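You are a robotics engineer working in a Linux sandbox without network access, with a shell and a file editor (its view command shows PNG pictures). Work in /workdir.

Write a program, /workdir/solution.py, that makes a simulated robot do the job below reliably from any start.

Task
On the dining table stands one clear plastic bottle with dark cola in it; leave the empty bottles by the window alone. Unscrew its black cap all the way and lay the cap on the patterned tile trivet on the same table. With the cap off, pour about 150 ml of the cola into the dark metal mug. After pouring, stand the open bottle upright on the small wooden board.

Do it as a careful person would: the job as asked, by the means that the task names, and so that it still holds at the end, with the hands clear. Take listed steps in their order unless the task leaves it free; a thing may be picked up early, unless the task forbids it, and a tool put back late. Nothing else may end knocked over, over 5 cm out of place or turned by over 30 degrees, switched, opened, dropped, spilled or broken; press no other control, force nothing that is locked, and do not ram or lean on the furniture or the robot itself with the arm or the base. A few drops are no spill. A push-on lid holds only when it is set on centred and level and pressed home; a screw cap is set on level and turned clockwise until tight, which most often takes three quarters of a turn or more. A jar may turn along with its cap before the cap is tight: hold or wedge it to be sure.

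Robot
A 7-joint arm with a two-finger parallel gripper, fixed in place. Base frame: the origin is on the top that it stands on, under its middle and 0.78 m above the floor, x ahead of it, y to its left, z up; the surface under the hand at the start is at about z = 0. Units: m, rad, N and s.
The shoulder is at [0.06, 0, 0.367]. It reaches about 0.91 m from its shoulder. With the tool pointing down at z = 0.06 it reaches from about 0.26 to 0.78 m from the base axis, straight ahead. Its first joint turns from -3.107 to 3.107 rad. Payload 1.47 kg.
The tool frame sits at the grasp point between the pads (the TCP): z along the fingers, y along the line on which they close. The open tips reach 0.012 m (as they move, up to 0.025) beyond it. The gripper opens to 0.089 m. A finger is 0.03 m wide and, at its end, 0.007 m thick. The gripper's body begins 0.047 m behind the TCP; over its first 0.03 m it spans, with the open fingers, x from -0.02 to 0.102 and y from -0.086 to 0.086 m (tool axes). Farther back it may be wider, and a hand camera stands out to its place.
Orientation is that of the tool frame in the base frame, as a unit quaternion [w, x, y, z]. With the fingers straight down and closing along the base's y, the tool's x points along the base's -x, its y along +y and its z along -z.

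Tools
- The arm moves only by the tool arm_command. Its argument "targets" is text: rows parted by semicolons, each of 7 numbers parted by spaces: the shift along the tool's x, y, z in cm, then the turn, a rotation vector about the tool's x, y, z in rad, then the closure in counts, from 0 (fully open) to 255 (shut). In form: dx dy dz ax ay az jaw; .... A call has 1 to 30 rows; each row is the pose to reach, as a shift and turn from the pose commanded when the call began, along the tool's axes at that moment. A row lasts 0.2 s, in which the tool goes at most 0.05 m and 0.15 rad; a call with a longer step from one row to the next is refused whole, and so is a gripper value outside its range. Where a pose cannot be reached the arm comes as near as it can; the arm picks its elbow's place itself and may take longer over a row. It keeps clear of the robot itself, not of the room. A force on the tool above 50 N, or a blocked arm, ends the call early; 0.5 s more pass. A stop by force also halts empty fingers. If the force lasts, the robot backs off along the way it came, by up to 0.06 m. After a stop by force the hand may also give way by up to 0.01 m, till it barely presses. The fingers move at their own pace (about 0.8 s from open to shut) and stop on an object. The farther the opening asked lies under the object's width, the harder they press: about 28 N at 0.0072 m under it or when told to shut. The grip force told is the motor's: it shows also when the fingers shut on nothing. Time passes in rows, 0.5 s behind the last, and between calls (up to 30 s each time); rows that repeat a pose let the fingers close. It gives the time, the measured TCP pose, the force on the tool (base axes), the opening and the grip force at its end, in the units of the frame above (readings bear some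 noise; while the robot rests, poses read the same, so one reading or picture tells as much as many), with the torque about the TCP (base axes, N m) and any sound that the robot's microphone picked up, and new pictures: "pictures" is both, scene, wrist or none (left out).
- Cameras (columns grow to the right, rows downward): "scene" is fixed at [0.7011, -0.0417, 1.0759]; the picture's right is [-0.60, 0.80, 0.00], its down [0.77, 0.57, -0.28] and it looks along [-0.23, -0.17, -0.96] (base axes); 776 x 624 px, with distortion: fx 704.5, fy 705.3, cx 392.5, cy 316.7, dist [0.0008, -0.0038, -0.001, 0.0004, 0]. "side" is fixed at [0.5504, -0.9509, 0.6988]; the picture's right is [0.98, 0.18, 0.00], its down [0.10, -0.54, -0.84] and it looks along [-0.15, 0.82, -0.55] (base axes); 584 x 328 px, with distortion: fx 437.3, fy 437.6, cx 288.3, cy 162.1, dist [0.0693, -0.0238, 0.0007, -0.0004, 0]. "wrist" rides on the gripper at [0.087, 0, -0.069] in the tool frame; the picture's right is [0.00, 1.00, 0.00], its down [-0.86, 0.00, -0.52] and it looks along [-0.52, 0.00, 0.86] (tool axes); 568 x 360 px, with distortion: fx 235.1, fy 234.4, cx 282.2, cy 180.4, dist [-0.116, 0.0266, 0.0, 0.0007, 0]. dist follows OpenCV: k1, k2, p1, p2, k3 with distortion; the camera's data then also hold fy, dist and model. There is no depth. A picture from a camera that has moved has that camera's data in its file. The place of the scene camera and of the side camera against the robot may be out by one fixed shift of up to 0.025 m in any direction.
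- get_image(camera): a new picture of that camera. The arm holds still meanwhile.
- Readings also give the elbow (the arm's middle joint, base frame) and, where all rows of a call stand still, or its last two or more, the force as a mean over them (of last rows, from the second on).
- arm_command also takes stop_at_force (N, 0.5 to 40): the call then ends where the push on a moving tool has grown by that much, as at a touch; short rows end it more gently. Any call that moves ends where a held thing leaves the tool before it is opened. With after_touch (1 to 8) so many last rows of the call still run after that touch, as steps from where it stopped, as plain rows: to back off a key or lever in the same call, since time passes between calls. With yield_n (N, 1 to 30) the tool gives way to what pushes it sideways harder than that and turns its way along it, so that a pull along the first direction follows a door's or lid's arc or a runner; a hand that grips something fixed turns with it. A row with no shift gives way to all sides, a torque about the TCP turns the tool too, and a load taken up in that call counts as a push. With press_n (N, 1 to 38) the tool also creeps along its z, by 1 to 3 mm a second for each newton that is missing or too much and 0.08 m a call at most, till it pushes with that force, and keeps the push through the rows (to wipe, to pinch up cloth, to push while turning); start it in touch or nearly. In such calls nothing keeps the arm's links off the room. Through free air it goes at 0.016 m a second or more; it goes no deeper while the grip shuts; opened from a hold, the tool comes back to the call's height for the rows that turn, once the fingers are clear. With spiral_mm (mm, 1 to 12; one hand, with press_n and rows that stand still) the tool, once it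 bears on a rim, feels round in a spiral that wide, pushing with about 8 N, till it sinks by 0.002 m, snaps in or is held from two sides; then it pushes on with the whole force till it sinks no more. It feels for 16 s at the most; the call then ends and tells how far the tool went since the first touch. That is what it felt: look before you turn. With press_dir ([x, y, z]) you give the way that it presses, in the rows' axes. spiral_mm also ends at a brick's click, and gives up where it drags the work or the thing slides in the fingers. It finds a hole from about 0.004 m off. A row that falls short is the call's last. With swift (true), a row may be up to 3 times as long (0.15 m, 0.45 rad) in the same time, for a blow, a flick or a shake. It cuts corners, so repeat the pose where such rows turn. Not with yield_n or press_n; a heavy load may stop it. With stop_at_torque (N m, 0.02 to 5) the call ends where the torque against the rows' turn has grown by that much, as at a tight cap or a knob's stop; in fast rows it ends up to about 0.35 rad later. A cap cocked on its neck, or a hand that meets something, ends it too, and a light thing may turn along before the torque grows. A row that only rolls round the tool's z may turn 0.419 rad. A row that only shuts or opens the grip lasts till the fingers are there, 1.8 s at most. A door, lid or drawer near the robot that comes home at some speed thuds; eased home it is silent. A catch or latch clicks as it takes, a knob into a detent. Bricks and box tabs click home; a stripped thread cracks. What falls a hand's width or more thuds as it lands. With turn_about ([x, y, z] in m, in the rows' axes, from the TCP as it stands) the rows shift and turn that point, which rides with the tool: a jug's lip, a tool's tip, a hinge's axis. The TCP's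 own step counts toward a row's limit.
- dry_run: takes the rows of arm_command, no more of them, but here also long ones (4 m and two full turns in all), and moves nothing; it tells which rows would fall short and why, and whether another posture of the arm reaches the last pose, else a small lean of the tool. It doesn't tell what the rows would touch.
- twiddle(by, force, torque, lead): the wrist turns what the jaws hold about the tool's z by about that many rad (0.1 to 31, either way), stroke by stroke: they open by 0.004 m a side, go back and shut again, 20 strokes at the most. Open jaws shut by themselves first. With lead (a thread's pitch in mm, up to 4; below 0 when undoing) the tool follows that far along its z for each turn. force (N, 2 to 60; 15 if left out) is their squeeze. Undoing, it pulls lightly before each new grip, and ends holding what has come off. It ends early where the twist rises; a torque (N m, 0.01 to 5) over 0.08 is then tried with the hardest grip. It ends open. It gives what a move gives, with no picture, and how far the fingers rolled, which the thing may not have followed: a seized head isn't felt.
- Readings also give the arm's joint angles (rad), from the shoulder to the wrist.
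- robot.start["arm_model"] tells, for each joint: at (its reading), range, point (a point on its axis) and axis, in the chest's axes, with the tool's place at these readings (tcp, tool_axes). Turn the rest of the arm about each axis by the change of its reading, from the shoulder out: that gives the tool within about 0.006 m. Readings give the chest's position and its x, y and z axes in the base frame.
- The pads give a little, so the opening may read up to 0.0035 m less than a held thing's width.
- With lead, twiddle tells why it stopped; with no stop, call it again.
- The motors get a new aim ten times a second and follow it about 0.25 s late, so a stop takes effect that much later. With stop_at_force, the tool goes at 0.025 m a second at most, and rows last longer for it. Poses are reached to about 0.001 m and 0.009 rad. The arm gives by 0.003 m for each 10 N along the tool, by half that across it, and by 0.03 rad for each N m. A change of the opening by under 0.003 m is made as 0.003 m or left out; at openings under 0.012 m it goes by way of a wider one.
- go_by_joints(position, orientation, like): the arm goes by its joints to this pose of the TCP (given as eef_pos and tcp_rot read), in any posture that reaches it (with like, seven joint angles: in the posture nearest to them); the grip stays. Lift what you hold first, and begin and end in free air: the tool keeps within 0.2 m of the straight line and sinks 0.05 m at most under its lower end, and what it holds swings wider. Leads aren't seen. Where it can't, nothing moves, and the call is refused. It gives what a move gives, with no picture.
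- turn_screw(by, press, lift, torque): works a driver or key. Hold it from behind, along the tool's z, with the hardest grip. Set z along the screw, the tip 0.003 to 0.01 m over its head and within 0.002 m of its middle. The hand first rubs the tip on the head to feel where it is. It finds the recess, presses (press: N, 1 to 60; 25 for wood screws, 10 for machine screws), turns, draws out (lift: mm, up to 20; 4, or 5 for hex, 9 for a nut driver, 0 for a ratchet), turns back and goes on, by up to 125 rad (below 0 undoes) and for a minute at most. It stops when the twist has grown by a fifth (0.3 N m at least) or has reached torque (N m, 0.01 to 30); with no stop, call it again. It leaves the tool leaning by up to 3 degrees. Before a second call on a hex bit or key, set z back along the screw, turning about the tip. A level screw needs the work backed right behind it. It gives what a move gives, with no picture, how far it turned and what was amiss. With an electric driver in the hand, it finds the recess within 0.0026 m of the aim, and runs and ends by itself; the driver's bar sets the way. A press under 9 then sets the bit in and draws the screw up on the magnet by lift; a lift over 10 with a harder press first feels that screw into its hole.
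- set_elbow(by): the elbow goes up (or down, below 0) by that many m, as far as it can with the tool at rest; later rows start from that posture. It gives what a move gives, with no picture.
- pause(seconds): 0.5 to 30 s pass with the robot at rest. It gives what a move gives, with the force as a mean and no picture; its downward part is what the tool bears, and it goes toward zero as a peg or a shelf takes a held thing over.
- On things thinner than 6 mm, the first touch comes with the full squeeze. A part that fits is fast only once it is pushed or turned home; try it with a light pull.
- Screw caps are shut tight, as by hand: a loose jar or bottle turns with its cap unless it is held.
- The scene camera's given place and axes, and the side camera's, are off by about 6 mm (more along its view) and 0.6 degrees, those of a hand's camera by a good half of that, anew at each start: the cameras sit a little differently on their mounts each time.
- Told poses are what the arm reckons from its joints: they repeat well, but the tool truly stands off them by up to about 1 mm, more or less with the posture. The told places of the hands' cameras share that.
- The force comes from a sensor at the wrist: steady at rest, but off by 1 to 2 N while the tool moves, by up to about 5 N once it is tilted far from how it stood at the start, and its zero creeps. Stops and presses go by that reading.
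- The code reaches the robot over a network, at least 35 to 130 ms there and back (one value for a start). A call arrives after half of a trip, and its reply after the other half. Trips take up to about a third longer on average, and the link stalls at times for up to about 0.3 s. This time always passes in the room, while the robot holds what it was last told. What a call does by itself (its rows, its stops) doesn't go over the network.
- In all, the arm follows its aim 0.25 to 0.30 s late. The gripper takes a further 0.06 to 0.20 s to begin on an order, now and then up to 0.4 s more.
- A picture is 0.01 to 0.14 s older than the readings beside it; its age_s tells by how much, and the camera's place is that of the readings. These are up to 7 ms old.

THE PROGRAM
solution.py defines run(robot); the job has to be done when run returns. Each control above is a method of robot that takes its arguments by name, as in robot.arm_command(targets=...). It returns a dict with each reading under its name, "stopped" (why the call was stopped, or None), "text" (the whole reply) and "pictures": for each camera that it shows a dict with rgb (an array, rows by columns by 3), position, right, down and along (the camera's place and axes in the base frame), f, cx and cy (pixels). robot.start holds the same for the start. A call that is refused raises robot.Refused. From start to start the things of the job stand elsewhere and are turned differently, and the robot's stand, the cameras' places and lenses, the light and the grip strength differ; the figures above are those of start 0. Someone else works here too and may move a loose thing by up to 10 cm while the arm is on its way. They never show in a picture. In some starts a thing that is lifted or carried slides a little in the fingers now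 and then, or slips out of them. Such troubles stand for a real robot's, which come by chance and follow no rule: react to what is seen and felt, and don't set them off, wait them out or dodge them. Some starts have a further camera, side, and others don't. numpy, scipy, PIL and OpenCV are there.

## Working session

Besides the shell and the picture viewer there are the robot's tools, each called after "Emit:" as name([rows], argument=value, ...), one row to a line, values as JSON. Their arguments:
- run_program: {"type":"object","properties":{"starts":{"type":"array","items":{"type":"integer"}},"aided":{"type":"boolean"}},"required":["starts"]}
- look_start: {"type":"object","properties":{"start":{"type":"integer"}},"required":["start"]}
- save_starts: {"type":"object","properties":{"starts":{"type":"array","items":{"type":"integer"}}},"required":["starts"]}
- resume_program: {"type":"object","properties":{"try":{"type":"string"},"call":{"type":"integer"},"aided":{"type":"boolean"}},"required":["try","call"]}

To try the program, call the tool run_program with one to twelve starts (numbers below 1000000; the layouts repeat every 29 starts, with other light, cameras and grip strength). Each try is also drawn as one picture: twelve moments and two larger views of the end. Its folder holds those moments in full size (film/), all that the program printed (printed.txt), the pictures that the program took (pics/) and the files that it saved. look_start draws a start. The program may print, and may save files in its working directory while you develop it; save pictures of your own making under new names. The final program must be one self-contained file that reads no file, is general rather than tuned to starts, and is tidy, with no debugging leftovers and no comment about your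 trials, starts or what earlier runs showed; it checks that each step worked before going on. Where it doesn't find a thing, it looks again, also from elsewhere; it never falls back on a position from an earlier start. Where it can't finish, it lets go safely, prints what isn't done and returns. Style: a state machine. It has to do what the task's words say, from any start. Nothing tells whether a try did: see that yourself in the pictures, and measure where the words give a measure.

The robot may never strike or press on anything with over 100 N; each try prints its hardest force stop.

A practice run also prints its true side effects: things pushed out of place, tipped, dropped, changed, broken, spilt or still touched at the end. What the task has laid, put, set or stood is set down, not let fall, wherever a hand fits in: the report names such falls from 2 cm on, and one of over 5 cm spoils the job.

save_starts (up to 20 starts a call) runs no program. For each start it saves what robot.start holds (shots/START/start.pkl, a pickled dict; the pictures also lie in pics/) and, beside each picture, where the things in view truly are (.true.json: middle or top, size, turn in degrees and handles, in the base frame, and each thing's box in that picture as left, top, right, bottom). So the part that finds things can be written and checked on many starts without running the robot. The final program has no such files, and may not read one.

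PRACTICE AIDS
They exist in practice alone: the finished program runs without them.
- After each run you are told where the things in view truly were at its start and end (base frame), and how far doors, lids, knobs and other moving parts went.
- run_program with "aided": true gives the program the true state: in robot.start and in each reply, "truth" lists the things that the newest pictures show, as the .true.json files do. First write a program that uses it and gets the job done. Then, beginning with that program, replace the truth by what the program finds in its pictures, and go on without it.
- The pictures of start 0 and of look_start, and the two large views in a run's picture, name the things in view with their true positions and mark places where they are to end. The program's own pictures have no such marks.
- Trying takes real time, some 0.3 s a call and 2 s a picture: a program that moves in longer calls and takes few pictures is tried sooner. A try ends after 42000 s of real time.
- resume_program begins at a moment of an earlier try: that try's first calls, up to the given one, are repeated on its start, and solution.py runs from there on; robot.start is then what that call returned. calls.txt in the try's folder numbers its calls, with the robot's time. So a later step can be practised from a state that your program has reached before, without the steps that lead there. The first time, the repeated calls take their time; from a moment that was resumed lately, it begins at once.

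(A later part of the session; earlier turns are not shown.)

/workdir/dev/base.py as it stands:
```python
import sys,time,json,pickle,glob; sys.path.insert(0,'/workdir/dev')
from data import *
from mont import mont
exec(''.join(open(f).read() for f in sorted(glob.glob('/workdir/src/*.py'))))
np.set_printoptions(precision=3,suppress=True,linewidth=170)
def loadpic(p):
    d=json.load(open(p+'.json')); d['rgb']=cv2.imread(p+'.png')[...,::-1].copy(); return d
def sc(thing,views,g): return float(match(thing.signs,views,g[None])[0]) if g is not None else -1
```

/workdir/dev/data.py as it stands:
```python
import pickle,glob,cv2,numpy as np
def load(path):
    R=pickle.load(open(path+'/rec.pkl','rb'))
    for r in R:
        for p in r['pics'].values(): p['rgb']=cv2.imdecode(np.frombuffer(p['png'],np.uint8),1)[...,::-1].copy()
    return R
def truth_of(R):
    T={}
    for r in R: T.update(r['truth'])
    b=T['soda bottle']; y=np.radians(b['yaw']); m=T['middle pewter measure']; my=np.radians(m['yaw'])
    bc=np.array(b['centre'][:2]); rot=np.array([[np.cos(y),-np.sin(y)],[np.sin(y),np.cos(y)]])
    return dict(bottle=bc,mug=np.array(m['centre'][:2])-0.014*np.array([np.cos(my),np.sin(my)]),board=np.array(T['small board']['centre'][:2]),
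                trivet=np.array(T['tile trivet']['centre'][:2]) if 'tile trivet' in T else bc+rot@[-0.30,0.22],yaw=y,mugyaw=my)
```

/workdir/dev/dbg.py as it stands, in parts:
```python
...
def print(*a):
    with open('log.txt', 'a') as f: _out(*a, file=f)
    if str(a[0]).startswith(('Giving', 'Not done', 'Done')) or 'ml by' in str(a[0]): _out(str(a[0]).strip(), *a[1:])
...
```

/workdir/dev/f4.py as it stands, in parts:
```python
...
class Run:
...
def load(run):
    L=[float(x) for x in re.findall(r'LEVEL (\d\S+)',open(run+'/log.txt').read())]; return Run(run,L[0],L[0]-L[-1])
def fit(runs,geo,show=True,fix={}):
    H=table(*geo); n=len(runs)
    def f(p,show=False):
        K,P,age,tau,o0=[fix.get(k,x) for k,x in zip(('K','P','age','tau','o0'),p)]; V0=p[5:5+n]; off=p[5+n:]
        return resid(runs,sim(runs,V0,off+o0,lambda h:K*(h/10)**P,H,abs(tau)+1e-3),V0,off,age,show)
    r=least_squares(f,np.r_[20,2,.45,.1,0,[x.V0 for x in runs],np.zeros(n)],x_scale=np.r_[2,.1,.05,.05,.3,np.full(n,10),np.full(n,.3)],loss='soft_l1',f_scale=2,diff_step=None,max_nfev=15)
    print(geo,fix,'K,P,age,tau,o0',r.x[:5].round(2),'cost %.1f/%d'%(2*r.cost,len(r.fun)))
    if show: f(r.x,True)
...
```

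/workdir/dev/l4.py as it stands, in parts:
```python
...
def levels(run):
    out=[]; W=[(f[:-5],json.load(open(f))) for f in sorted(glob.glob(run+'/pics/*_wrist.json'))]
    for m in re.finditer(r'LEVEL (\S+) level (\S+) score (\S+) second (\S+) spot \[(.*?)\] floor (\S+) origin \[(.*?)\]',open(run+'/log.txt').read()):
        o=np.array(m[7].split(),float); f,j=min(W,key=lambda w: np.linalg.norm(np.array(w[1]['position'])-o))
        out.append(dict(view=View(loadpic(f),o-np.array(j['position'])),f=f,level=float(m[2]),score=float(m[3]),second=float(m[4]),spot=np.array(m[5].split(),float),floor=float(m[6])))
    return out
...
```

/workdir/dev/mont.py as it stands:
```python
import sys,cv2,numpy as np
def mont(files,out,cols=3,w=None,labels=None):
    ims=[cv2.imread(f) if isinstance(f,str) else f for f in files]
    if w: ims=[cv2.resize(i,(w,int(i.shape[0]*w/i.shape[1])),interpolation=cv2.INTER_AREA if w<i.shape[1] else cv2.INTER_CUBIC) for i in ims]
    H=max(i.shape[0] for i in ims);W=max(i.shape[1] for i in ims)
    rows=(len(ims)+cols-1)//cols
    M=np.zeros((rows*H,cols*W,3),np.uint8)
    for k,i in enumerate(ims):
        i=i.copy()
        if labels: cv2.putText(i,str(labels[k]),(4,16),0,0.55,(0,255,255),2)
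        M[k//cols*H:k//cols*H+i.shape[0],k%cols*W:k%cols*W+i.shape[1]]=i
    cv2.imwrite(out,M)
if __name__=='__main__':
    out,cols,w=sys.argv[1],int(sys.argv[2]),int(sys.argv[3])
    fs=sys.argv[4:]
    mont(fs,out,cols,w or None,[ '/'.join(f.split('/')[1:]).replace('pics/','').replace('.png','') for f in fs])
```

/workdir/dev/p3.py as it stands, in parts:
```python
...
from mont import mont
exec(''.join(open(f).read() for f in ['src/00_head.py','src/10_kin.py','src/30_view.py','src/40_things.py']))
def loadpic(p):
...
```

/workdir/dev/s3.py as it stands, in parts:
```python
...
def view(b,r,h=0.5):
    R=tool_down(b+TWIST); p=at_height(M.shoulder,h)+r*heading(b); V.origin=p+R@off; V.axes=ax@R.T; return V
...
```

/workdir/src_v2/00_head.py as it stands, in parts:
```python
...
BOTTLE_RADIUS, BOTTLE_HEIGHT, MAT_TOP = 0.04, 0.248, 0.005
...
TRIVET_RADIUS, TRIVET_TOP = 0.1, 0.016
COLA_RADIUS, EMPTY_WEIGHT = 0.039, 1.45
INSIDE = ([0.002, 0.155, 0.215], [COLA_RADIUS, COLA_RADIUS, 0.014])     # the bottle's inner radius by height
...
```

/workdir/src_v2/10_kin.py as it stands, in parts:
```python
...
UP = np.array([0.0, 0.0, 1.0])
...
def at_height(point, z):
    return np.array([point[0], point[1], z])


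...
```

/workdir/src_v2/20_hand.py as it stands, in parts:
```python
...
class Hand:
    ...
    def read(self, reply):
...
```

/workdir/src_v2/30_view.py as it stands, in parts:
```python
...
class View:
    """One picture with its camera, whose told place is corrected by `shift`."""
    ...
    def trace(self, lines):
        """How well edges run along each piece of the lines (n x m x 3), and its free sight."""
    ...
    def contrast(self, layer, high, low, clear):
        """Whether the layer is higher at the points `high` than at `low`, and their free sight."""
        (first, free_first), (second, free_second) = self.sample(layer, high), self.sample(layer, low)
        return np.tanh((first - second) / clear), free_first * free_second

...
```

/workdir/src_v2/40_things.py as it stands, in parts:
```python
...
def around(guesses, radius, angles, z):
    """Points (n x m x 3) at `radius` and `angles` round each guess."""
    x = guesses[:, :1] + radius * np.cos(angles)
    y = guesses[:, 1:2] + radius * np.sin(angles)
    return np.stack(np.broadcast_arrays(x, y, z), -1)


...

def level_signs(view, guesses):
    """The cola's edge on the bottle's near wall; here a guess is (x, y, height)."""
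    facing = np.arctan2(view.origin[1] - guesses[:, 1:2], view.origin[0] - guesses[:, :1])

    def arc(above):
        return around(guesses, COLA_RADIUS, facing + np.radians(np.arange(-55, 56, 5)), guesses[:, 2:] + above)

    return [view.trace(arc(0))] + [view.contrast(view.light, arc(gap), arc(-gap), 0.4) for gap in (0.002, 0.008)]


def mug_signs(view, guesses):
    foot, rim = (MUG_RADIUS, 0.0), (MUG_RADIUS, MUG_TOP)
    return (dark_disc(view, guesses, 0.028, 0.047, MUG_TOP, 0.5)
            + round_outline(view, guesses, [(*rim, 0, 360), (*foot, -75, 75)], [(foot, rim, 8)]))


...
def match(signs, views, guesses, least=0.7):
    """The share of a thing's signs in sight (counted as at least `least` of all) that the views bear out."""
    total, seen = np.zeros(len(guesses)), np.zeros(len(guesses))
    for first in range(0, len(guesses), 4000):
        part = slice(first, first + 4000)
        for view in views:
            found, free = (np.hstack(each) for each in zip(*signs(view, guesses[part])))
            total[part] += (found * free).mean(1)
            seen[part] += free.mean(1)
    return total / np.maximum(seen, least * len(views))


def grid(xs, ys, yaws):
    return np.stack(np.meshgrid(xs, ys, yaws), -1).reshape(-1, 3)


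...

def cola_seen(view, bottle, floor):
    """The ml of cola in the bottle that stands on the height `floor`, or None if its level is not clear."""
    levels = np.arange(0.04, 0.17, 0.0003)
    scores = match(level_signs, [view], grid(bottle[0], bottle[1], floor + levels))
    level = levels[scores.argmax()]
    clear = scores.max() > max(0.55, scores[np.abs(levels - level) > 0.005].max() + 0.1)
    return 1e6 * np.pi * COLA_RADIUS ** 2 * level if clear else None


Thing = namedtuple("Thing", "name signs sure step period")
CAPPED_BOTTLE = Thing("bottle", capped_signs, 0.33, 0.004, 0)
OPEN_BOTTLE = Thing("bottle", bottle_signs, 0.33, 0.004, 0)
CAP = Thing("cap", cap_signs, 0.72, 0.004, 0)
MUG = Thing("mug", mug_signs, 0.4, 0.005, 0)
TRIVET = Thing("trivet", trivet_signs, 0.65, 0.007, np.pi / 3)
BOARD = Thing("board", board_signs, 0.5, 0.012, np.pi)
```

View /workdir/view/l4.png

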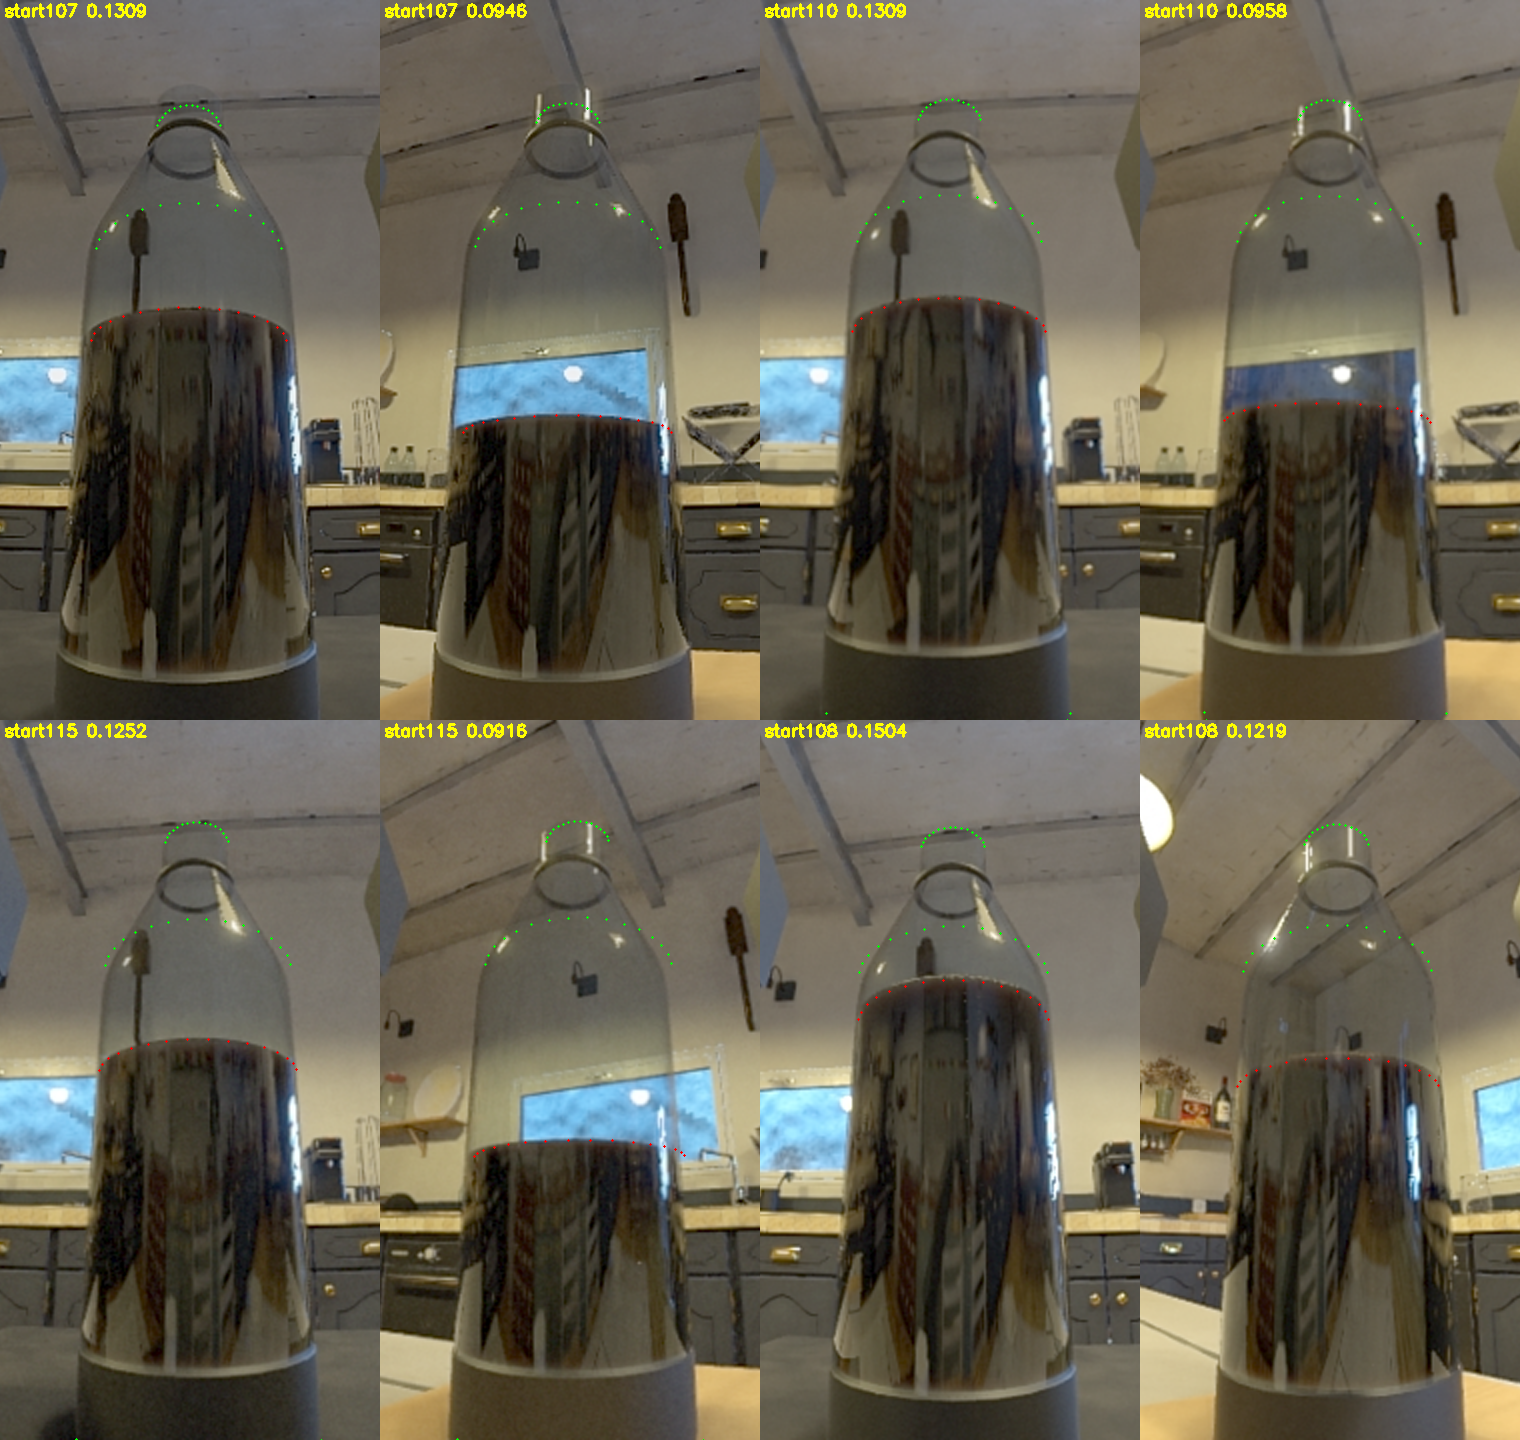

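```bash
cd /workdir; cat > dev/l5.py <<'E'
exec(open('/workdir/dev/l4.py').read().split("if __name__")[0])
ims=[];lab=[]
for run in ['runs/017_start%d'%s for s in (106,109,111,112,113,116,117,110)]:
    for L in levels(run):
        im=((cv2.imread(L['f']+'.png')/255)**.6*255).astype(np.uint8)[::-1,::-1]
        a=im[30:110,236:336]; b=im[290:360,206:366]
        a=cv2.resize(a,(360,288),interpolation=cv2.INTER_CUBIC); b=cv2.resize(b,(360,158),interpolation=cv2.INTER_CUBIC)
        ims.append(np.vstack([a,b])); lab.append(run[-3:])
mont(ims[:12],'view/l5.png',4,labels=lab)
E
python3 dev/l5.py
```

```text
Traceback (most recent call last):
  File "/workdir/dev/l5.py", line 1, in <module>
    exec(open('/workdir/dev/l4.py').read().split("if __name__")[0])
    ~~~~^^^^^^^^^^^^^^^^^^^^^^^^^^^^^^^^^^^^^^^^^^^^^^^^^^^^^^^^^^^
  File "<string>", line 1
    exec(open('/workdir/dev/f1.py').read().split("
                                                 ^
SyntaxError: unterminated string literal (detected at line 1)
```

View /workdir/view/l5.png

```text
The path /workdir/view/l5.png does not exist. Please provide a valid path.
```

```bash
cd /workdir; cat > dev/lv.py <<'E'
exec(open('/workdir/dev/base.py').read())
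import re
def levels(run):
    out=[]; W=[(f[:-5],json.load(open(f))) for f in sorted(glob.glob(run+'/pics/*_wrist.json'))]
    for m in re.finditer(r'LEVEL (\S+) level (\S+) score (\S+) second (\S+) spot \[(.*?)\] floor (\S+) origin \[(.*?)\]',open(run+'/log.txt').read()):
        o=np.array(m[7].split(),float); f,j=min(W,key=lambda w: np.linalg.norm(np.array(w[1]['position'])-o))
        out.append(dict(run=run,view=View(loadpic(f),o-np.array(j['position'])),f=f,level=float(m[2]),score=float(m[3]),second=float(m[4]),spot=np.array(m[5].split(),float),floor=float(m[6])))
    return out
E
sed -i "1s/.*/exec(open('\/workdir\/dev\/lv.py').read())/" dev/l5.py; python3 dev/l5.py
```

```text
(no output)
```

View /workdir/view/l5.png

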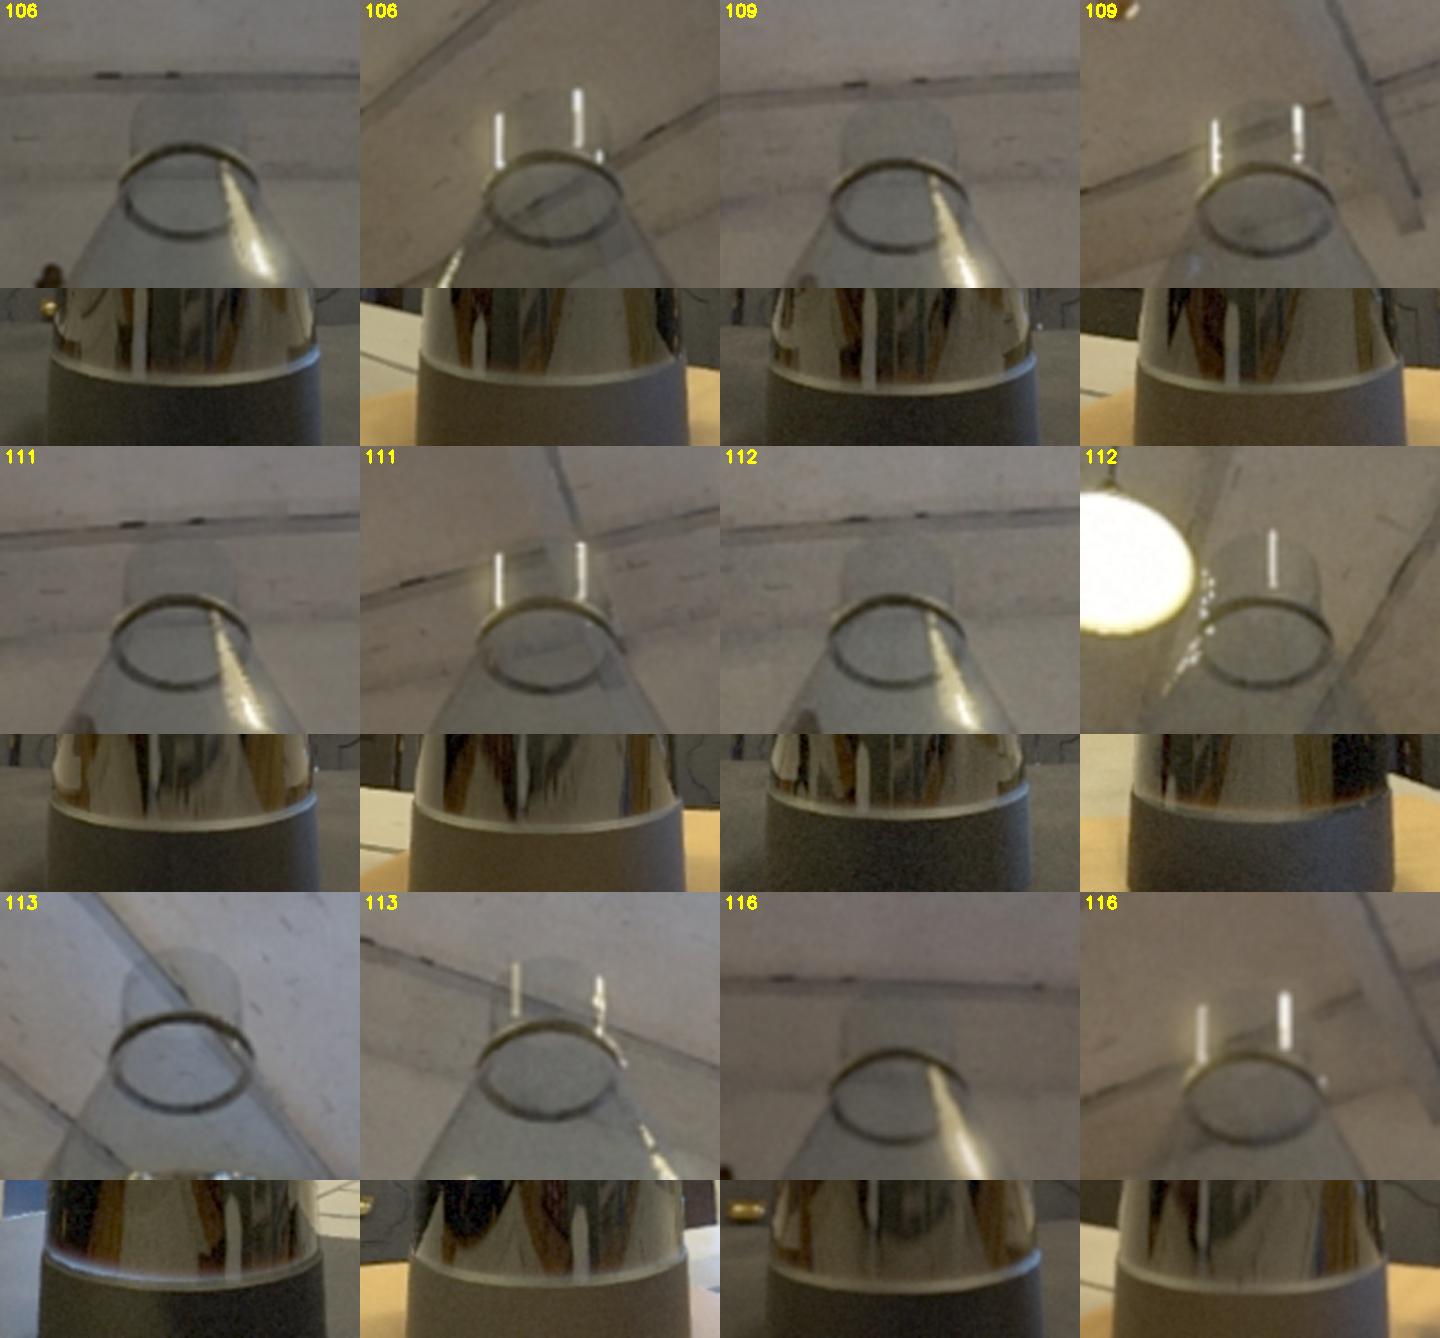

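```bash
cd /workdir; cat > dev/l6.py <<'E'
exec(open('/workdir/dev/lv.py').read())
LS=[L for run in sorted(glob.glob('runs/01[67]_start*')) for L in levels(run)]
def ring(view,g,r,z):
    a=np.radians(np.arange(0,360,15)); zz=g[:,2:]+z
    return [view.contrast(view.light,around(g,r+d,a,zz),around(g,r,a,zz),0.25) for d in (-.004,.004)]
def band(view,g,r,z):
    facing=np.arctan2(view.origin[1]-g[:,1:2],view.origin[0]-g[:,:1]); a=facing+np.radians(np.arange(-66,67,6)); zz=g[:,2:]+z
    return [view.trace(around(g,r,a,zz)),view.contrast(view.light,around(g,r,a,zz),around(g,r,a,zz-.002),0.3)]
def G(L,ds,ls,zs):
    v=L['view']; f=at_height(L['spot']-v.origin,0); f/=np.linalg.norm(f); l=np.cross(UP,f); g=grid(ds,ls,zs)
    return g, at_height(L['spot'],L['floor'])+g[:,:1]*f+g[:,1:2]*l+g[:,2:]*UP
if __name__=='__main__':
  for L in LS:
    v=L['view']; best=[]
    for r in np.arange(.015,.022,.001):
        g,P=G(L,[0],np.arange(-.008,.008,.001),np.arange(.205,.245,.0005)); s=match(lambda v,g:ring(v,g,r,0),[v],P); best.append((s.max(),r,*g[s.argmax()][1:]))
    a=max(best); g,P=G(L,[0],[a[2]],np.arange(.005,.04,.00025)); s=match(lambda v,g:band(v,g,.04,0),[v],P)
    print(L['run'][-3:],'ring %.2f r %.3f lat %.3f z %.4f'%a,' band %.2f z %.4f'%(s.max(),g[s.argmax(),2]))
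E
python3 dev/l6.py
```

```text
102 ring 0.94 r 0.017 lat 0.000 z 0.2230  band 0.86 z 0.0285
103 ring 0.86 r 0.016 lat 0.000 z 0.2195  band 0.86 z 0.0300
103 ring 0.79 r 0.016 lat -0.001 z 0.2200  band 0.73 z 0.0303
104 ring 0.98 r 0.017 lat 0.000 z 0.2245  band 0.88 z 0.0260
104 ring 0.90 r 0.017 lat 0.001 z 0.2245  band 0.85 z 0.0258
105 ring 0.82 r 0.017 lat 0.001 z 0.2210  band 0.92 z 0.0260
105 ring 0.78 r 0.017 lat -0.002 z 0.2215  band 0.75 z 0.0258
106 ring 0.82 r 0.017 lat 0.000 z 0.2225  band 0.93 z 0.0270
106 ring 0.80 r 0.017 lat 0.000 z 0.2215  band 0.74 z 0.0278
107 ring 0.82 r 0.018 lat 0.000 z 0.2345  band 0.89 z 0.0218
107 ring 0.82 r 0.018 lat 0.001 z 0.2330  band 0.88 z 0.0218
108 ring 0.87 r 0.017 lat 0.000 z 0.2220  band 0.93 z 0.0260
108 ring 0.81 r 0.017 lat -0.001 z 0.2220  band 0.70 z 0.0265
109 ring 0.82 r 0.017 lat 0.000 z 0.2205  band 0.91 z 0.0290
109 ring 0.82 r 0.016 lat 0.000 z 0.2200  band 0.77 z 0.0300
110 ring 0.84 r 0.017 lat 0.001 z 0.2245  band 0.93 z 0.0253
110 ring 0.78 r 0.017 lat 0.001 z 0.2250  band 0.86 z 0.0260
111 ring 0.85 r 0.017 lat 0.000 z 0.2225  band 0.93 z 0.0283
111 ring 0.77 r 0.017 lat 0.000 z 0.2220  band 0.80 z 0.0278
112 ring 0.83 r 0.017 lat 0.000 z 0.2210  band 0.87 z 0.0290
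112 ring 0.75 r 0.016 lat 0.000 z 0.2215  band 0.51 z 0.0305
113 ring 0.94 r 0.018 lat 0.000 z 0.2300  band 0.92 z 0.0240
113 ring 0.85 r 0.017 lat -0.002 z 0.2275  band 0.88 z 0.0243
115 ring 0.85 r 0.017 lat 0.000 z 0.2220  band 0.91 z 0.0273
115 ring 0.82 r 0.017 lat 0.003 z 0.2235  band 0.82 z 0.0270
116 ring 0.77 r 0.017 lat 0.000 z 0.2225  band 0.92 z 0.0280
116 ring 0.70 r 0.016 lat 0.000 z 0.2220  band 0.81 z 0.0283
117 ring 0.81 r 0.017 lat -0.001 z 0.2245  band 0.92 z 0.0260
117 ring 0.74 r 0.017 lat -0.001 z 0.2260  band 0.76 z 0.0265
```

```bash
cd /workdir; ls runs/017_start107 runs/017_start107/film; cat runs/017_start107/printed.txt; grep -n 'grip_bottle' runs/017_start107/log.txt | cut -c1-170; grep  'press_centred\|roll<\|unscrew' runs/017_start107/log.txt | cut -c1-150
```

```text
runs/017_start107:
calls.txt
film
film.png
log.txt
pics
printed.txt
solution.py

runs/017_start107/film:
00_0s.png
01_9s.png
02_34s.png
03_56s.png
04_74s.png
05_94s.png
06_103s.png
07_126s.png
08_137s.png
09_160s.png
10_178s.png
11_183s.png
150 ml by weight
173 ml by level
Done, with 168 ml poured.
99: 102.8 s  grip_bottle
100:   . 108.2 swing<grip_bottle [ 0.5739 -0.0085  0.4194] F [ 0.16  0.57 -0.53] M [0.03, -0.04, -0.11] w 0.0889 0.1 q [-0.28 -0.08 -0.14  2.31  1.57  1.22  0.94]  
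101:   . 111.4 move<grip_bottle [ 0.5752 -0.0103  0.1784] F [ 0.26  0.77 -0.23] M [0.0, -0.01, -0.11] w 0.0889 0.1 q [-0.31  0.53 -0.13  2.26  1.78  1.34  0.37]  
103:   . 112.8 move<grip_bottle [0.6351 0.0543 0.1397] F [-0.14  0.77 -0.23] M [0.0, -0.02, -0.15] w 0.0889 0.1 q [-0.22  0.71 -0.03  2.08  1.95  1.24  0.34]  
106:   . 117.1 move<grip_bottle [0.6937 0.1211 0.1402] F [ 0.06  0.67 -0.73] M [0.05, -0.06, -0.13] w 0.0889 0.1 q [-0.11  0.8   0.04  1.9   2.06  1.09  0.39]  
107:   . 118.7 weigh<tare<grip_bottle [0.6934 0.1208 0.14  ] F [ 0.02  0.66 -0.78] M [0.05, -0.06, -0.13] w 0.0889 0.1 q [-0.11  0.8   0.04  1.9   2.06  1.09  0.39]  
108:   . 120.4 move<grip<grip_bottle [0.6928 0.1211 0.14  ] F [-0.45  0.08  0.11] M [0.06, -0.14, -0.1] w 0.0788 27.8 q [-0.11  0.8   0.04  1.9   2.07  1.09  0.38]  
   . 29.9 roll<sight<grip_cap [0.6901 0.1264 0.3049] F [-0.2 -0.2 -0.1] M [0.01, -0.04, 0.01] w 0.0889 0.1 q [ 0.36  0.64 -0.26  1.22  0.16  1.29  1.0
   . 31.2 roll<sight<grip_cap [0.6905 0.1261 0.3053] F [-0.4 -0.1  0.7] M [0.03, -0.06, 0.0] w 0.0889 0.0 q [ 0.52  0.69 -0.51  1.21  0.32  1.32  2.58
   . 39.3 move<press_centred<loosen_cap [0.6947 0.1277 0.2575] F [-3.62  0.24 16.1 ] M [0.09, 0.31, 0.02] w 0.0376 27.5 q [ 0.52  0.73 -0.49  1.28  0.
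   . 40.5 move<press_centred<loosen_cap [0.6942 0.1279 0.2574] F [-3.93 -0.18 23.2 ] M [0.19, 0.18, 0.02] w 0.0376 27.5 q [ 0.52  0.72 -0.49  1.29  0.
   . 41.7 move<press_centred<loosen_cap [0.6922 0.1277 0.257 ] F [-3.06  0.17 24.43] M [0.27, -0.05, 0.03] w 0.0376 27.7 q [ 0.53  0.72 -0.49  1.3   0
   . 42.8 move<press_centred<loosen_cap [0.692  0.1274 0.2569] F [-3.2  -0.38 24.46] M [0.21, -0.13, 0.02] w 0.0376 28.0 q [ 0.53  0.72 -0.49  1.29  0
   . 44.0 move<press_centred<loosen_cap [0.692  0.1273 0.257 ] F [-3.21 -0.39 24.66] M [0.22, -0.1, 0.03] w 0.0376 27.8 q [ 0.53  0.72 -0.49  1.29  0.
   . 45.2 move<press_centred<loosen_cap [0.6918 0.1272 0.257 ] F [-0.15  0.06 24.37] M [0.02, -0.11, 0.02] w 0.0376 28.0 q [ 0.53  0.72 -0.49  1.29  0
   . 46.0 roll<loosen_cap [0.6921 0.1268 0.2575] F [ 0.46 -0.03 24.77] M [0.1, -0.13, -0.17] w 0.0376 28.6 q [ 0.48  0.71 -0.43  1.28  0.3   1.21  2.2
   . 46.7 roll<loosen_cap [0.6925 0.1266 0.2578] F [ 3.36 -0.13 23.77] M [0.02, -0.09, -0.06] w 0.0376 27.8 q [ 0.44  0.7  -0.37  1.29  0.25  1.2   1.
  46.7 s  unscrew_cap
   . 47.9 move<press_centred<unscrew_cap [0.6909 0.1276 0.258 ] F [4.88 0.18 8.08] M [0.01, -0.7, -0.01] w 0.0376 28.2 q [ 0.45  0.69 -0.37  1.3   0.2
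   . 49.1 move<press_centred<unscrew_cap [0.6916 0.1268 0.2576] F [ 5.17 -0.03  3.05] M [-0.19, -0.71, 0.01] w 0.0376 28.0 q [ 0.44  0.7  -0.36  1.29 
   . 50.2 move<press_centred<unscrew_cap [0.6927 0.1268 0.2576] F [ 4.03 -0.45  3.13] M [-0.17, -0.65, 0.02] w 0.0376 27.0 q [ 0.44  0.71 -0.36  1.27 
   . 51.4 move<press_centred<unscrew_cap [0.6925 0.1269 0.2576] F [ 4.31 -0.49  2.26] M [-0.3, -0.64, 0.04] w 0.0376 28.0 q [ 0.44  0.7  -0.36  1.28  
   . 52.6 move<press_centred<unscrew_cap [0.6925 0.127  0.2576] F [ 2.95 -0.34  2.92] M [-0.25, -0.45, 0.0] w 0.0376 27.7 q [ 0.44  0.7  -0.36  1.28  
   . 53.8 move<press_centred<unscrew_cap [0.6923 0.1269 0.2576] F [ 2.18 -0.89  3.15] M [-0.34, -0.35, 0.03] w 0.0376 27.4 q [ 0.44  0.7  -0.36  1.29 
   . 55.0 move<press_centred<unscrew_cap [0.6922 0.1271 0.2575] F [ 1.72 -1.69  3.19] M [-0.21, -0.36, -0.03] w 0.0376 27.9 q [ 0.44  0.7  -0.36  1.29
   . 56.1 move<press_centred<unscrew_cap [0.6927 0.1273 0.2576] F [ 0.57 -1.23  2.8 ] M [-0.28, -0.43, -0.04] w 0.0376 27.7 q [ 0.44  0.7  -0.36  1.29
   . 56.9 move<unscrew_cap [0.6922 0.127  0.2575] F [ 1.56 -1.63  2.37] M [-0.3, -0.64, -0.03] w 0.0376 27.9 q [ 0.44  0.7  -0.36  1.29  0.25  1.2   1
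   . 58.5 roll<unscrew_cap [0.6901 0.1297 0.2587] F [-0.04  0.47  4.07] M [-0.22, -0.14, -0.04] w 0.0376 27.1 q [ 0.22  0.68 -0.03  1.27  0.03  1.21  
   . 59.3 move<unscrew_cap [0.6908 0.1288 0.2586] F [-2.04  1.37  5.27] M [0.06, 0.28, -0.02] w 0.0376 27.5 q [ 0.22  0.68 -0.03  1.28  0.03  1.2   0.
   . 60.9 roll<unscrew_cap [0.6898 0.1286 0.26  ] F [-1.24  1.27  4.27] M [0.08, 0.27, -0.04] w 0.0376 28.1 q [ 0.01  0.69  0.29  1.28 -0.19  1.21 -1.
   . 62.3 move<grip<wind_back<unscrew_cap [0.6901 0.1291 0.2598] F [0.45 0.72 0.04] M [-0.05, 0.01, 0.0] w 0.0543 0.0 q [ 0.01  0.69  0.28  1.28 -0.19
   . 64.1 roll<wind_back<unscrew_cap [0.6914 0.1273 0.2586] F [0.46 0.47 0.17] M [-0.01, -0.02, 0.02] w 0.0543 0.1 q [ 0.24  0.67 -0.07  1.29  0.05  1
   . 65.9 roll<wind_back<unscrew_cap [0.6912 0.126  0.2584] F [ 0.26  0.77 -0.33] M [-0.06, -0.03, 0.0] w 0.0543 0.1 q [ 0.48  0.71 -0.42  1.29  0.29 
   . 67.6 move<grip<wind_back<unscrew_cap [0.6918 0.1268 0.259 ] F [-0.48  0.77  1.19] M [0.01, 0.02, 0.0] w 0.0376 27.8 q [ 0.47  0.71 -0.42  1.28  0
   . 68.3 move<unscrew_cap [0.6907 0.1282 0.2588] F [-1.54  1.87  2.47] M [0.18, 0.25, 0.01] w 0.0376 27.6 q [ 0.48  0.71 -0.42  1.29  0.29  1.21  2.3
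   . 70.0 roll<unscrew_cap [0.692  0.1262 0.2594] F [ 0.26 -0.83  3.57] M [-0.01, 0.03, 0.0] w 0.0376 27.7 q [ 0.27  0.66 -0.1   1.3   0.05  1.17  0.6
   . 70.8 move<unscrew_cap [0.6914 0.1278 0.2598] F [ 0.56 -1.03  2.77] M [-0.06, -0.01, 0.0] w 0.0376 27.9 q [ 0.27  0.66 -0.1   1.3   0.06  1.18  0.
   . 72.4 roll<unscrew_cap [0.6918 0.1277 0.2601] F [ 0.16 -0.73  3.07] M [-0.11, 0.02, 0.0] w 0.0376 27.6 q [ 0.05  0.67  0.22  1.3  -0.15  1.18 -1.0
   . 73.7 move<unscrew_cap [0.6909 0.1285 0.2677] F [ 0.26 -0.33 -0.53] M [-0.05, -0.04, -0.01] w 0.0376 27.5 q [ 0.05  0.67  0.22  1.29 -0.14  1.2  -
   . 75.3 weigh<unscrew_cap [0.691  0.1286 0.2678] F [ 0.36 -0.32 -0.52] M [-0.05, -0.02, -0.01] w 0.0376 27.6 q [ 0.05  0.67  0.22  1.28 -0.14  1.2  
```

View /workdir/runs/017_start107/film.png

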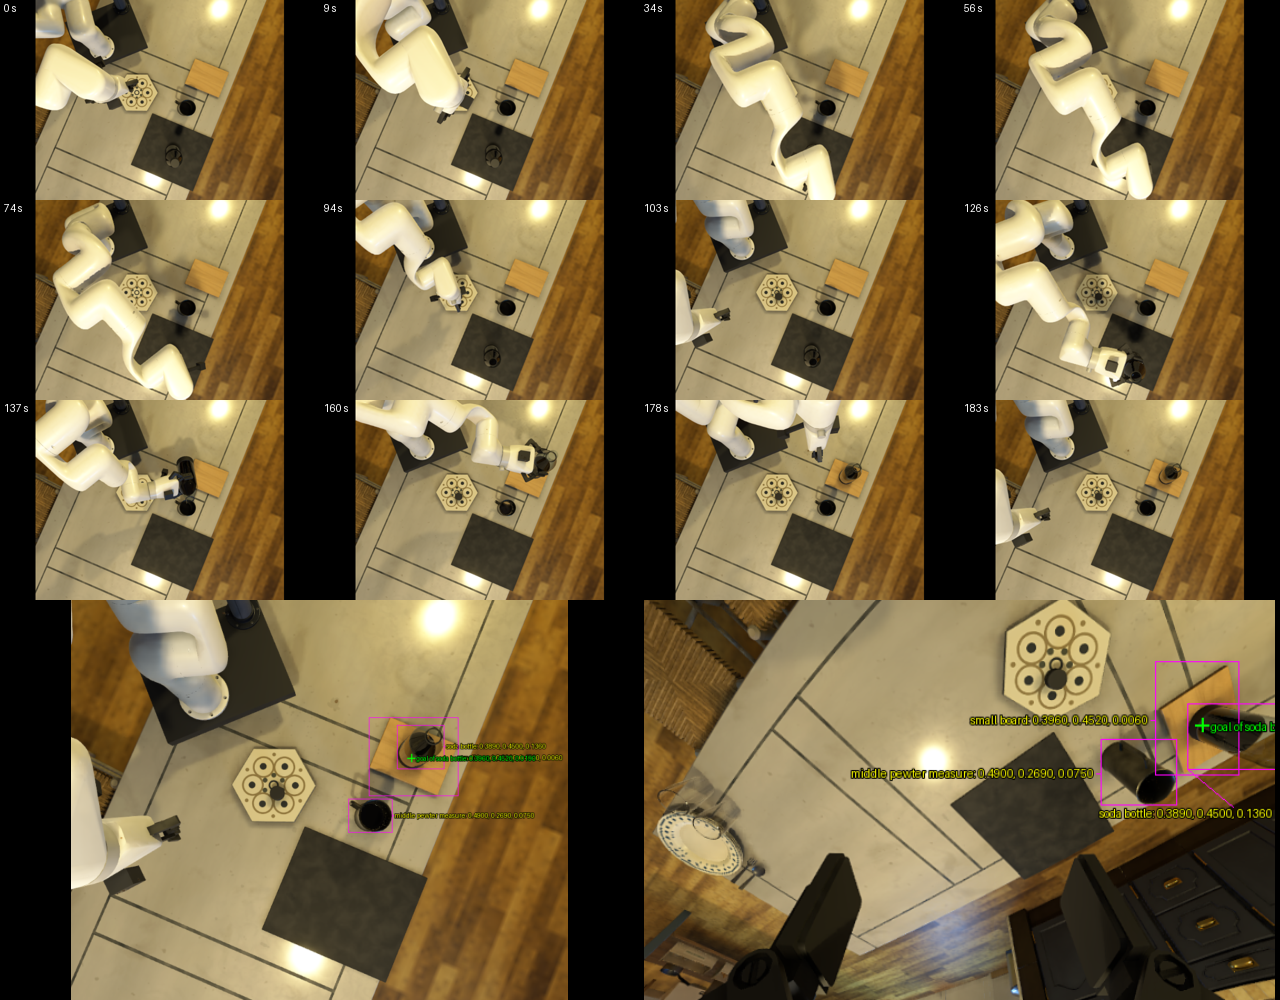

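```bash
cd /workdir; python3 - <<'E'
import re
p='src/40_things.py'; s=open(p).read()
a=s.index('def level_signs'); b=s.index('def mug_signs')
s=s[:a]+'''def near_wall(view, guesses, radius, above):
    """An arc on the bottle's side that faces the camera; here and in the next two a guess is (x, y, height)."""
    facing = np.arctan2(view.origin[1] - guesses[:, 1:2], view.origin[0] - guesses[:, :1])
    return around(guesses, radius, facing + np.radians(np.arange(-55, 56, 5)), guesses[:, 2:] + above)


def gauge_signs(view, guesses):
    """The dark ring at the bottle's neck and the bright edge of the band round its foot."""
    angles, height = np.radians(np.arange(0, 360, 15)), guesses[:, 2:] + RING_HEIGHT
    inside, ring, outside = (around(guesses, RING_RADIUS + gap, angles, height) for gap in (-0.004, 0, 0.004))
    edge, band = (near_wall(view, guesses, BOTTLE_RADIUS, BAND_TOP - gap) for gap in (0, 0.002))
    pairs = [(inside, ring), (outside, ring), (edge, band)]
    return [view.trace(edge)] + [view.contrast(view.light, high, low, 0.3) for high, low in pairs]


def level_signs(view, guesses):
    """The cola's edge."""
    arcs = {gap: near_wall(view, guesses, COLA_RADIUS, gap) for gap in (-0.008, -0.002, 0, 0.002, 0.008)}
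    return [view.trace(arcs[0])] + [view.contrast(view.light, arcs[gap], arcs[-gap], 0.4) for gap in (0.002, 0.008)]


'''+s[b:]
a=s.index('def cola_seen'); b=s.index('Thing = namedtuple')
s=s[:a]+'''def cola_seen(view, bottle, floor):
    """The ml of cola in the bottle that stands on the height `floor`, or None if its level is not clear.

    The level is read against the bottle's own ring and band, which cancels the camera's error.
    """
    foot, nudges = at_height(bottle, floor), np.arange(-16, 17)
    for step in (0.0015, 0.0003):
        guesses = foot + step * grid(nudges, nudges, nudges[8:-8])
        fits = match(gauge_signs, [view], guesses)
        foot = guesses[fits.argmax()]
    levels = np.arange(0.04, 0.17, 0.0003)
    scores = match(level_signs, [view], foot + grid(0, 0, levels))
    level = levels[scores.argmax()]
    clear = scores.max() > max(0.5, scores[np.abs(levels - level) > 0.005].max() + 0.1)
    return 1e6 * np.pi * COLA_RADIUS ** 2 * level if clear and fits.max() > 0.5 else None


'''+s[b:]
s=s.replace('''"""The share of a thing's signs in sight (counted as at least `least` of all) that the views bear out."""''','''"""The share of a thing's signs in sight that the views bear out.

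    Where less than the share `least` is in sight, in one view or summed over two, the rest counts against it.
    """''').replace('least * len(views))','least * min(len(views), 2))')
open(p,'w').write(s)
p='src/00_head.py'; s=open(p).read()
s=s.replace("COLA_RADIUS, EMPTY_WEIGHT","RING_RADIUS, RING_HEIGHT, BAND_TOP = 0.017, 0.2225, 0.0275      # marks on the bottle, above its foot\nCOLA_RADIUS, EMPTY_WEIGHT")
open(p,'w').write(s)
E
cat > dev/l7.py <<'E'
exec(open('/workdir/dev/lv.py').read())
def gauge(L):
    view=L['view']; foot, nudges = at_height(L['spot'], L['floor']), np.arange(-16, 17); f0=foot
    for step in (0.0015, 0.0003):
        guesses = foot + step * grid(nudges, nudges, nudges[8:-8]); fits = match(gauge_signs, [view], guesses); foot = guesses[fits.argmax()]
    f=at_height(f0-view.origin,0); f/=np.linalg.norm(f); d=foot-f0
    levels = np.arange(0.04, 0.17, 0.0003); scores = match(level_signs, [view], foot + grid(0, 0, levels)); level = levels[scores.argmax()]
    return level*4778, 'fit %.2f depth %+.1f z %+.1f score %.2f/%.2f'%(fits.max(),1e3*d@f,1e3*d[2],scores.max(),scores[np.abs(levels - level) > 0.005].max())
if __name__=='__main__':
  out={}
  for run in sorted(sum((glob.glob(p) for p in sys.argv[1:]),[])):
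    LS=levels(run)
    if len(LS)<2: continue
    t=time.time(); (a,x),(b,y)=gauge(LS[0]),gauge(LS[-1]); out[run]=(a,b)
    W=[-float(m.split()[2]) for m in re.findall(r'weigh<lift\S* \[.*?\] F \[(.*?)\]',open(run+'/log.txt').read())]
    print(run[-3:],'%.0f -> %.0f = %.0f (was %.0f)'%(a,b,a-b,4778*(LS[0]['level']-LS[-1]['level'])),x,'|',y,'| wt-level %.0f'%(100*np.mean(W or [0])-a),'%.1fs'%(time.time()-t))
  import os; old=json.load(open('dev/levels.json')) if os.path.exists('dev/levels.json') else {}; json.dump({**old,**out},open('dev/levels.json','w'))
E
python3 dev/l7.py 'runs/01[67]_*'
```

```text
103 763 -> 640 = 123 (was 119) fit 0.89 depth +4.5 z +1.2 score 0.90/0.66 | fit 0.80 depth +4.7 z +1.5 score 0.85/0.28 | wt-level -763 1.2s
104 604 -> 468 = 136 (was 140) fit 0.95 depth -2.8 z -0.6 score 0.77/0.31 | fit 0.87 depth -3.2 z -0.9 score 0.91/0.32 | wt-level -604 1.1s
105 610 -> 473 = 136 (was 136) fit 0.87 depth -0.0 z -1.5 score 0.89/0.40 | fit 0.79 depth -0.5 z -1.5 score 0.95/0.33 | wt-level -610 1.1s
106 737 -> 600 = 138 (was 140) fit 0.87 depth -0.4 z -0.3 score 0.92/0.58 | fit 0.80 depth +1.2 z +0.0 score 0.75/0.20 | wt-level 164 0.9s
107 598 -> 446 = 152 (was 173) fit 0.88 depth -14.2 z -1.2 score 0.86/0.37 | fit 0.84 depth -12.6 z -1.5 score 0.90/0.33 | wt-level 104 0.9s
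108 723 -> 587 = 136 (was 136) fit 0.89 depth -0.7 z -1.2 score 0.93/0.48 | fit 0.76 depth -0.4 z -0.9 score 0.64/0.34 | wt-level 179 0.9s
109 749 -> 608 = 140 (was 139) fit 0.88 depth +3.0 z +0.6 score 0.92/0.54 | fit 0.83 depth +4.6 z +1.2 score 0.93/0.38 | wt-level 168 1.1s
110 624 -> 456 = 168 (was 168) fit 0.88 depth -3.5 z -1.5 score 0.89/0.30 | fit 0.81 depth -3.1 z -0.6 score 0.72/0.57 | wt-level 161 1.1s
111 717 -> 562 = 155 (was 155) fit 0.88 depth +1.0 z +0.3 score 0.84/0.34 | fit 0.81 depth +0.6 z +0.0 score 0.96/0.41 | wt-level 173 1.2s
112 567 -> 410 = 156 (was 149) fit 0.88 depth +2.5 z +0.9 score 0.94/0.36 | fit 0.68 depth +3.5 z +1.8 score 0.86/0.33 | wt-level 160 1.2s
113 756 -> 630 = 126 (was 142) fit 0.93 depth -8.5 z -0.6 score 0.88/0.53 | fit 0.84 depth -6.9 z -1.2 score 0.92/0.36 | wt-level 191 1.2s
115 600 -> 436 = 163 (was 161) fit 0.89 depth +0.5 z -0.3 score 0.90/0.35 | fit 0.82 depth -1.3 z +0.0 score 0.88/0.35 | wt-level 171 1.1s
116 653 -> 506 = 146 (was 148) fit 0.84 depth +0.3 z +0.3 score 0.93/0.44 | fit 0.76 depth +1.3 z +0.3 score 0.88/0.40 | wt-level 124 1.2s
117 750 -> 598 = 152 (was 149) fit 0.86 depth -2.8 z -0.6 score 0.94/0.62 | fit 0.76 depth -3.8 z +0.0 score 0.94/0.41 | wt-level 183 1.1s
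```

```bash
cd /workdir; cat > dev/f9.py <<'E'
exec(open('/workdir/dev/f4.py').read().split("if __name__")[0])
import json
LV=json.load(open('dev/levels.json'))
new=[Run(r,a,a-b) for r,(a,b) in LV.items()]
if __name__=='__main__':
    fit(new,(.014,.155,.215))
    for geo in ((.014,.155,.215),(.015,.172,.2225),(.015,.165,.2225),(.015,.177,.2225),(.013,.172,.2225),(.016,.172,.2225),(.015,.172,.248),(.015,.15,.2225)):
        fit(new,geo,False)
        fit(new,geo,False,dict(o0=0))
        fit(new,geo,False,dict(o0=0,P=2.5))
E
time python3 dev/f9.py
```

```text
(0.014, 0.155, 0.215) {} K,P,age,tau,o0 [13.93  2.7   0.42  0.33  1.18] cost 37.4/88
start103 V0 764 (763) off 0.14 gone 124 (123.27240000000074) chi 0/1 43/42
start104 V0 602 (604) off -0.30 gone 136 (136.1730000000008) chi 1/3 39/39 25/27 19/17
start105 V0 607 (610) off -0.47 gone 136 (136.17300000000074) chi 5/3 35/37 27/22 16/17
start106 V0 740 (737) off 0.47 gone 138 (137.6064000000007) chi 1/1 49/47
start107 V0 598 (598) off -0.02 gone 150 (151.94040000000092) chi 2/9 32/33 20/21 15/17 10/12 8/10
start108 V0 723 (723) off -0.04 gone 137 (136.1730000000008) chi 0/1 46/45
start109 V0 748 (749) off 0.01 gone 144 (140.47320000000082) chi 4/2 46/41 28/27
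start110 V0 626 (624) off 0.30 gone 165 (167.70780000000093) chi 4/4 39/42 24/28 18/18 14/15
start111 V0 717 (717) off -0.13 gone 155 (154.80720000000088) chi 2/3 41/40 22/25 19/17
start112 V0 567 (567) off 0.16 gone 155 (156.24060000000082) chi 2/3 40/43 28/27 19/18
start113 V0 756 (756) off 0.15 gone 129 (126.13920000000064) chi 6/3 37/33 22/23 19/15
start115 V0 599 (600) off -0.20 gone 161 (163.4076000000009) chi 9/5 38/39 20/27 18/17 13/13 8/11
start116 V0 652 (653) off -0.07 gone 147 (146.20680000000073) chi 0/3 39/38 26/27 16/17
start117 V0 750 (750) off 0.01 gone 151 (151.94040000000075) chi 2/5 38/40 28/26 15/16 12/14 8/9
(0.014, 0.155, 0.215) {} K,P,age,tau,o0 [13.93  2.7   0.42  0.33  1.18] cost 37.4/88<string>:48: RuntimeWarning: divide by zero encountered in power
<string>:33: RuntimeWarning: invalid value encountered in subtract
<string>:31: RuntimeWarning: invalid value encountered in cast
Traceback (most recent call last):
  File "/workdir/dev/f9.py", line 9, in <module>
    fit(new,geo,False,dict(o0=0))
    ~~~^^^^^^^^^^^^^^^^^^^^^^^^^^
  File "<string>", line 49, in fit
  File "<string>", line 48, in f
  File "<string>", line 32, in sim
IndexError: index -9223372036854775808 is out of bounds for axis 1 with size 200

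real	0m11.118s
user	0m10.850s
sys	0m0.127s
```

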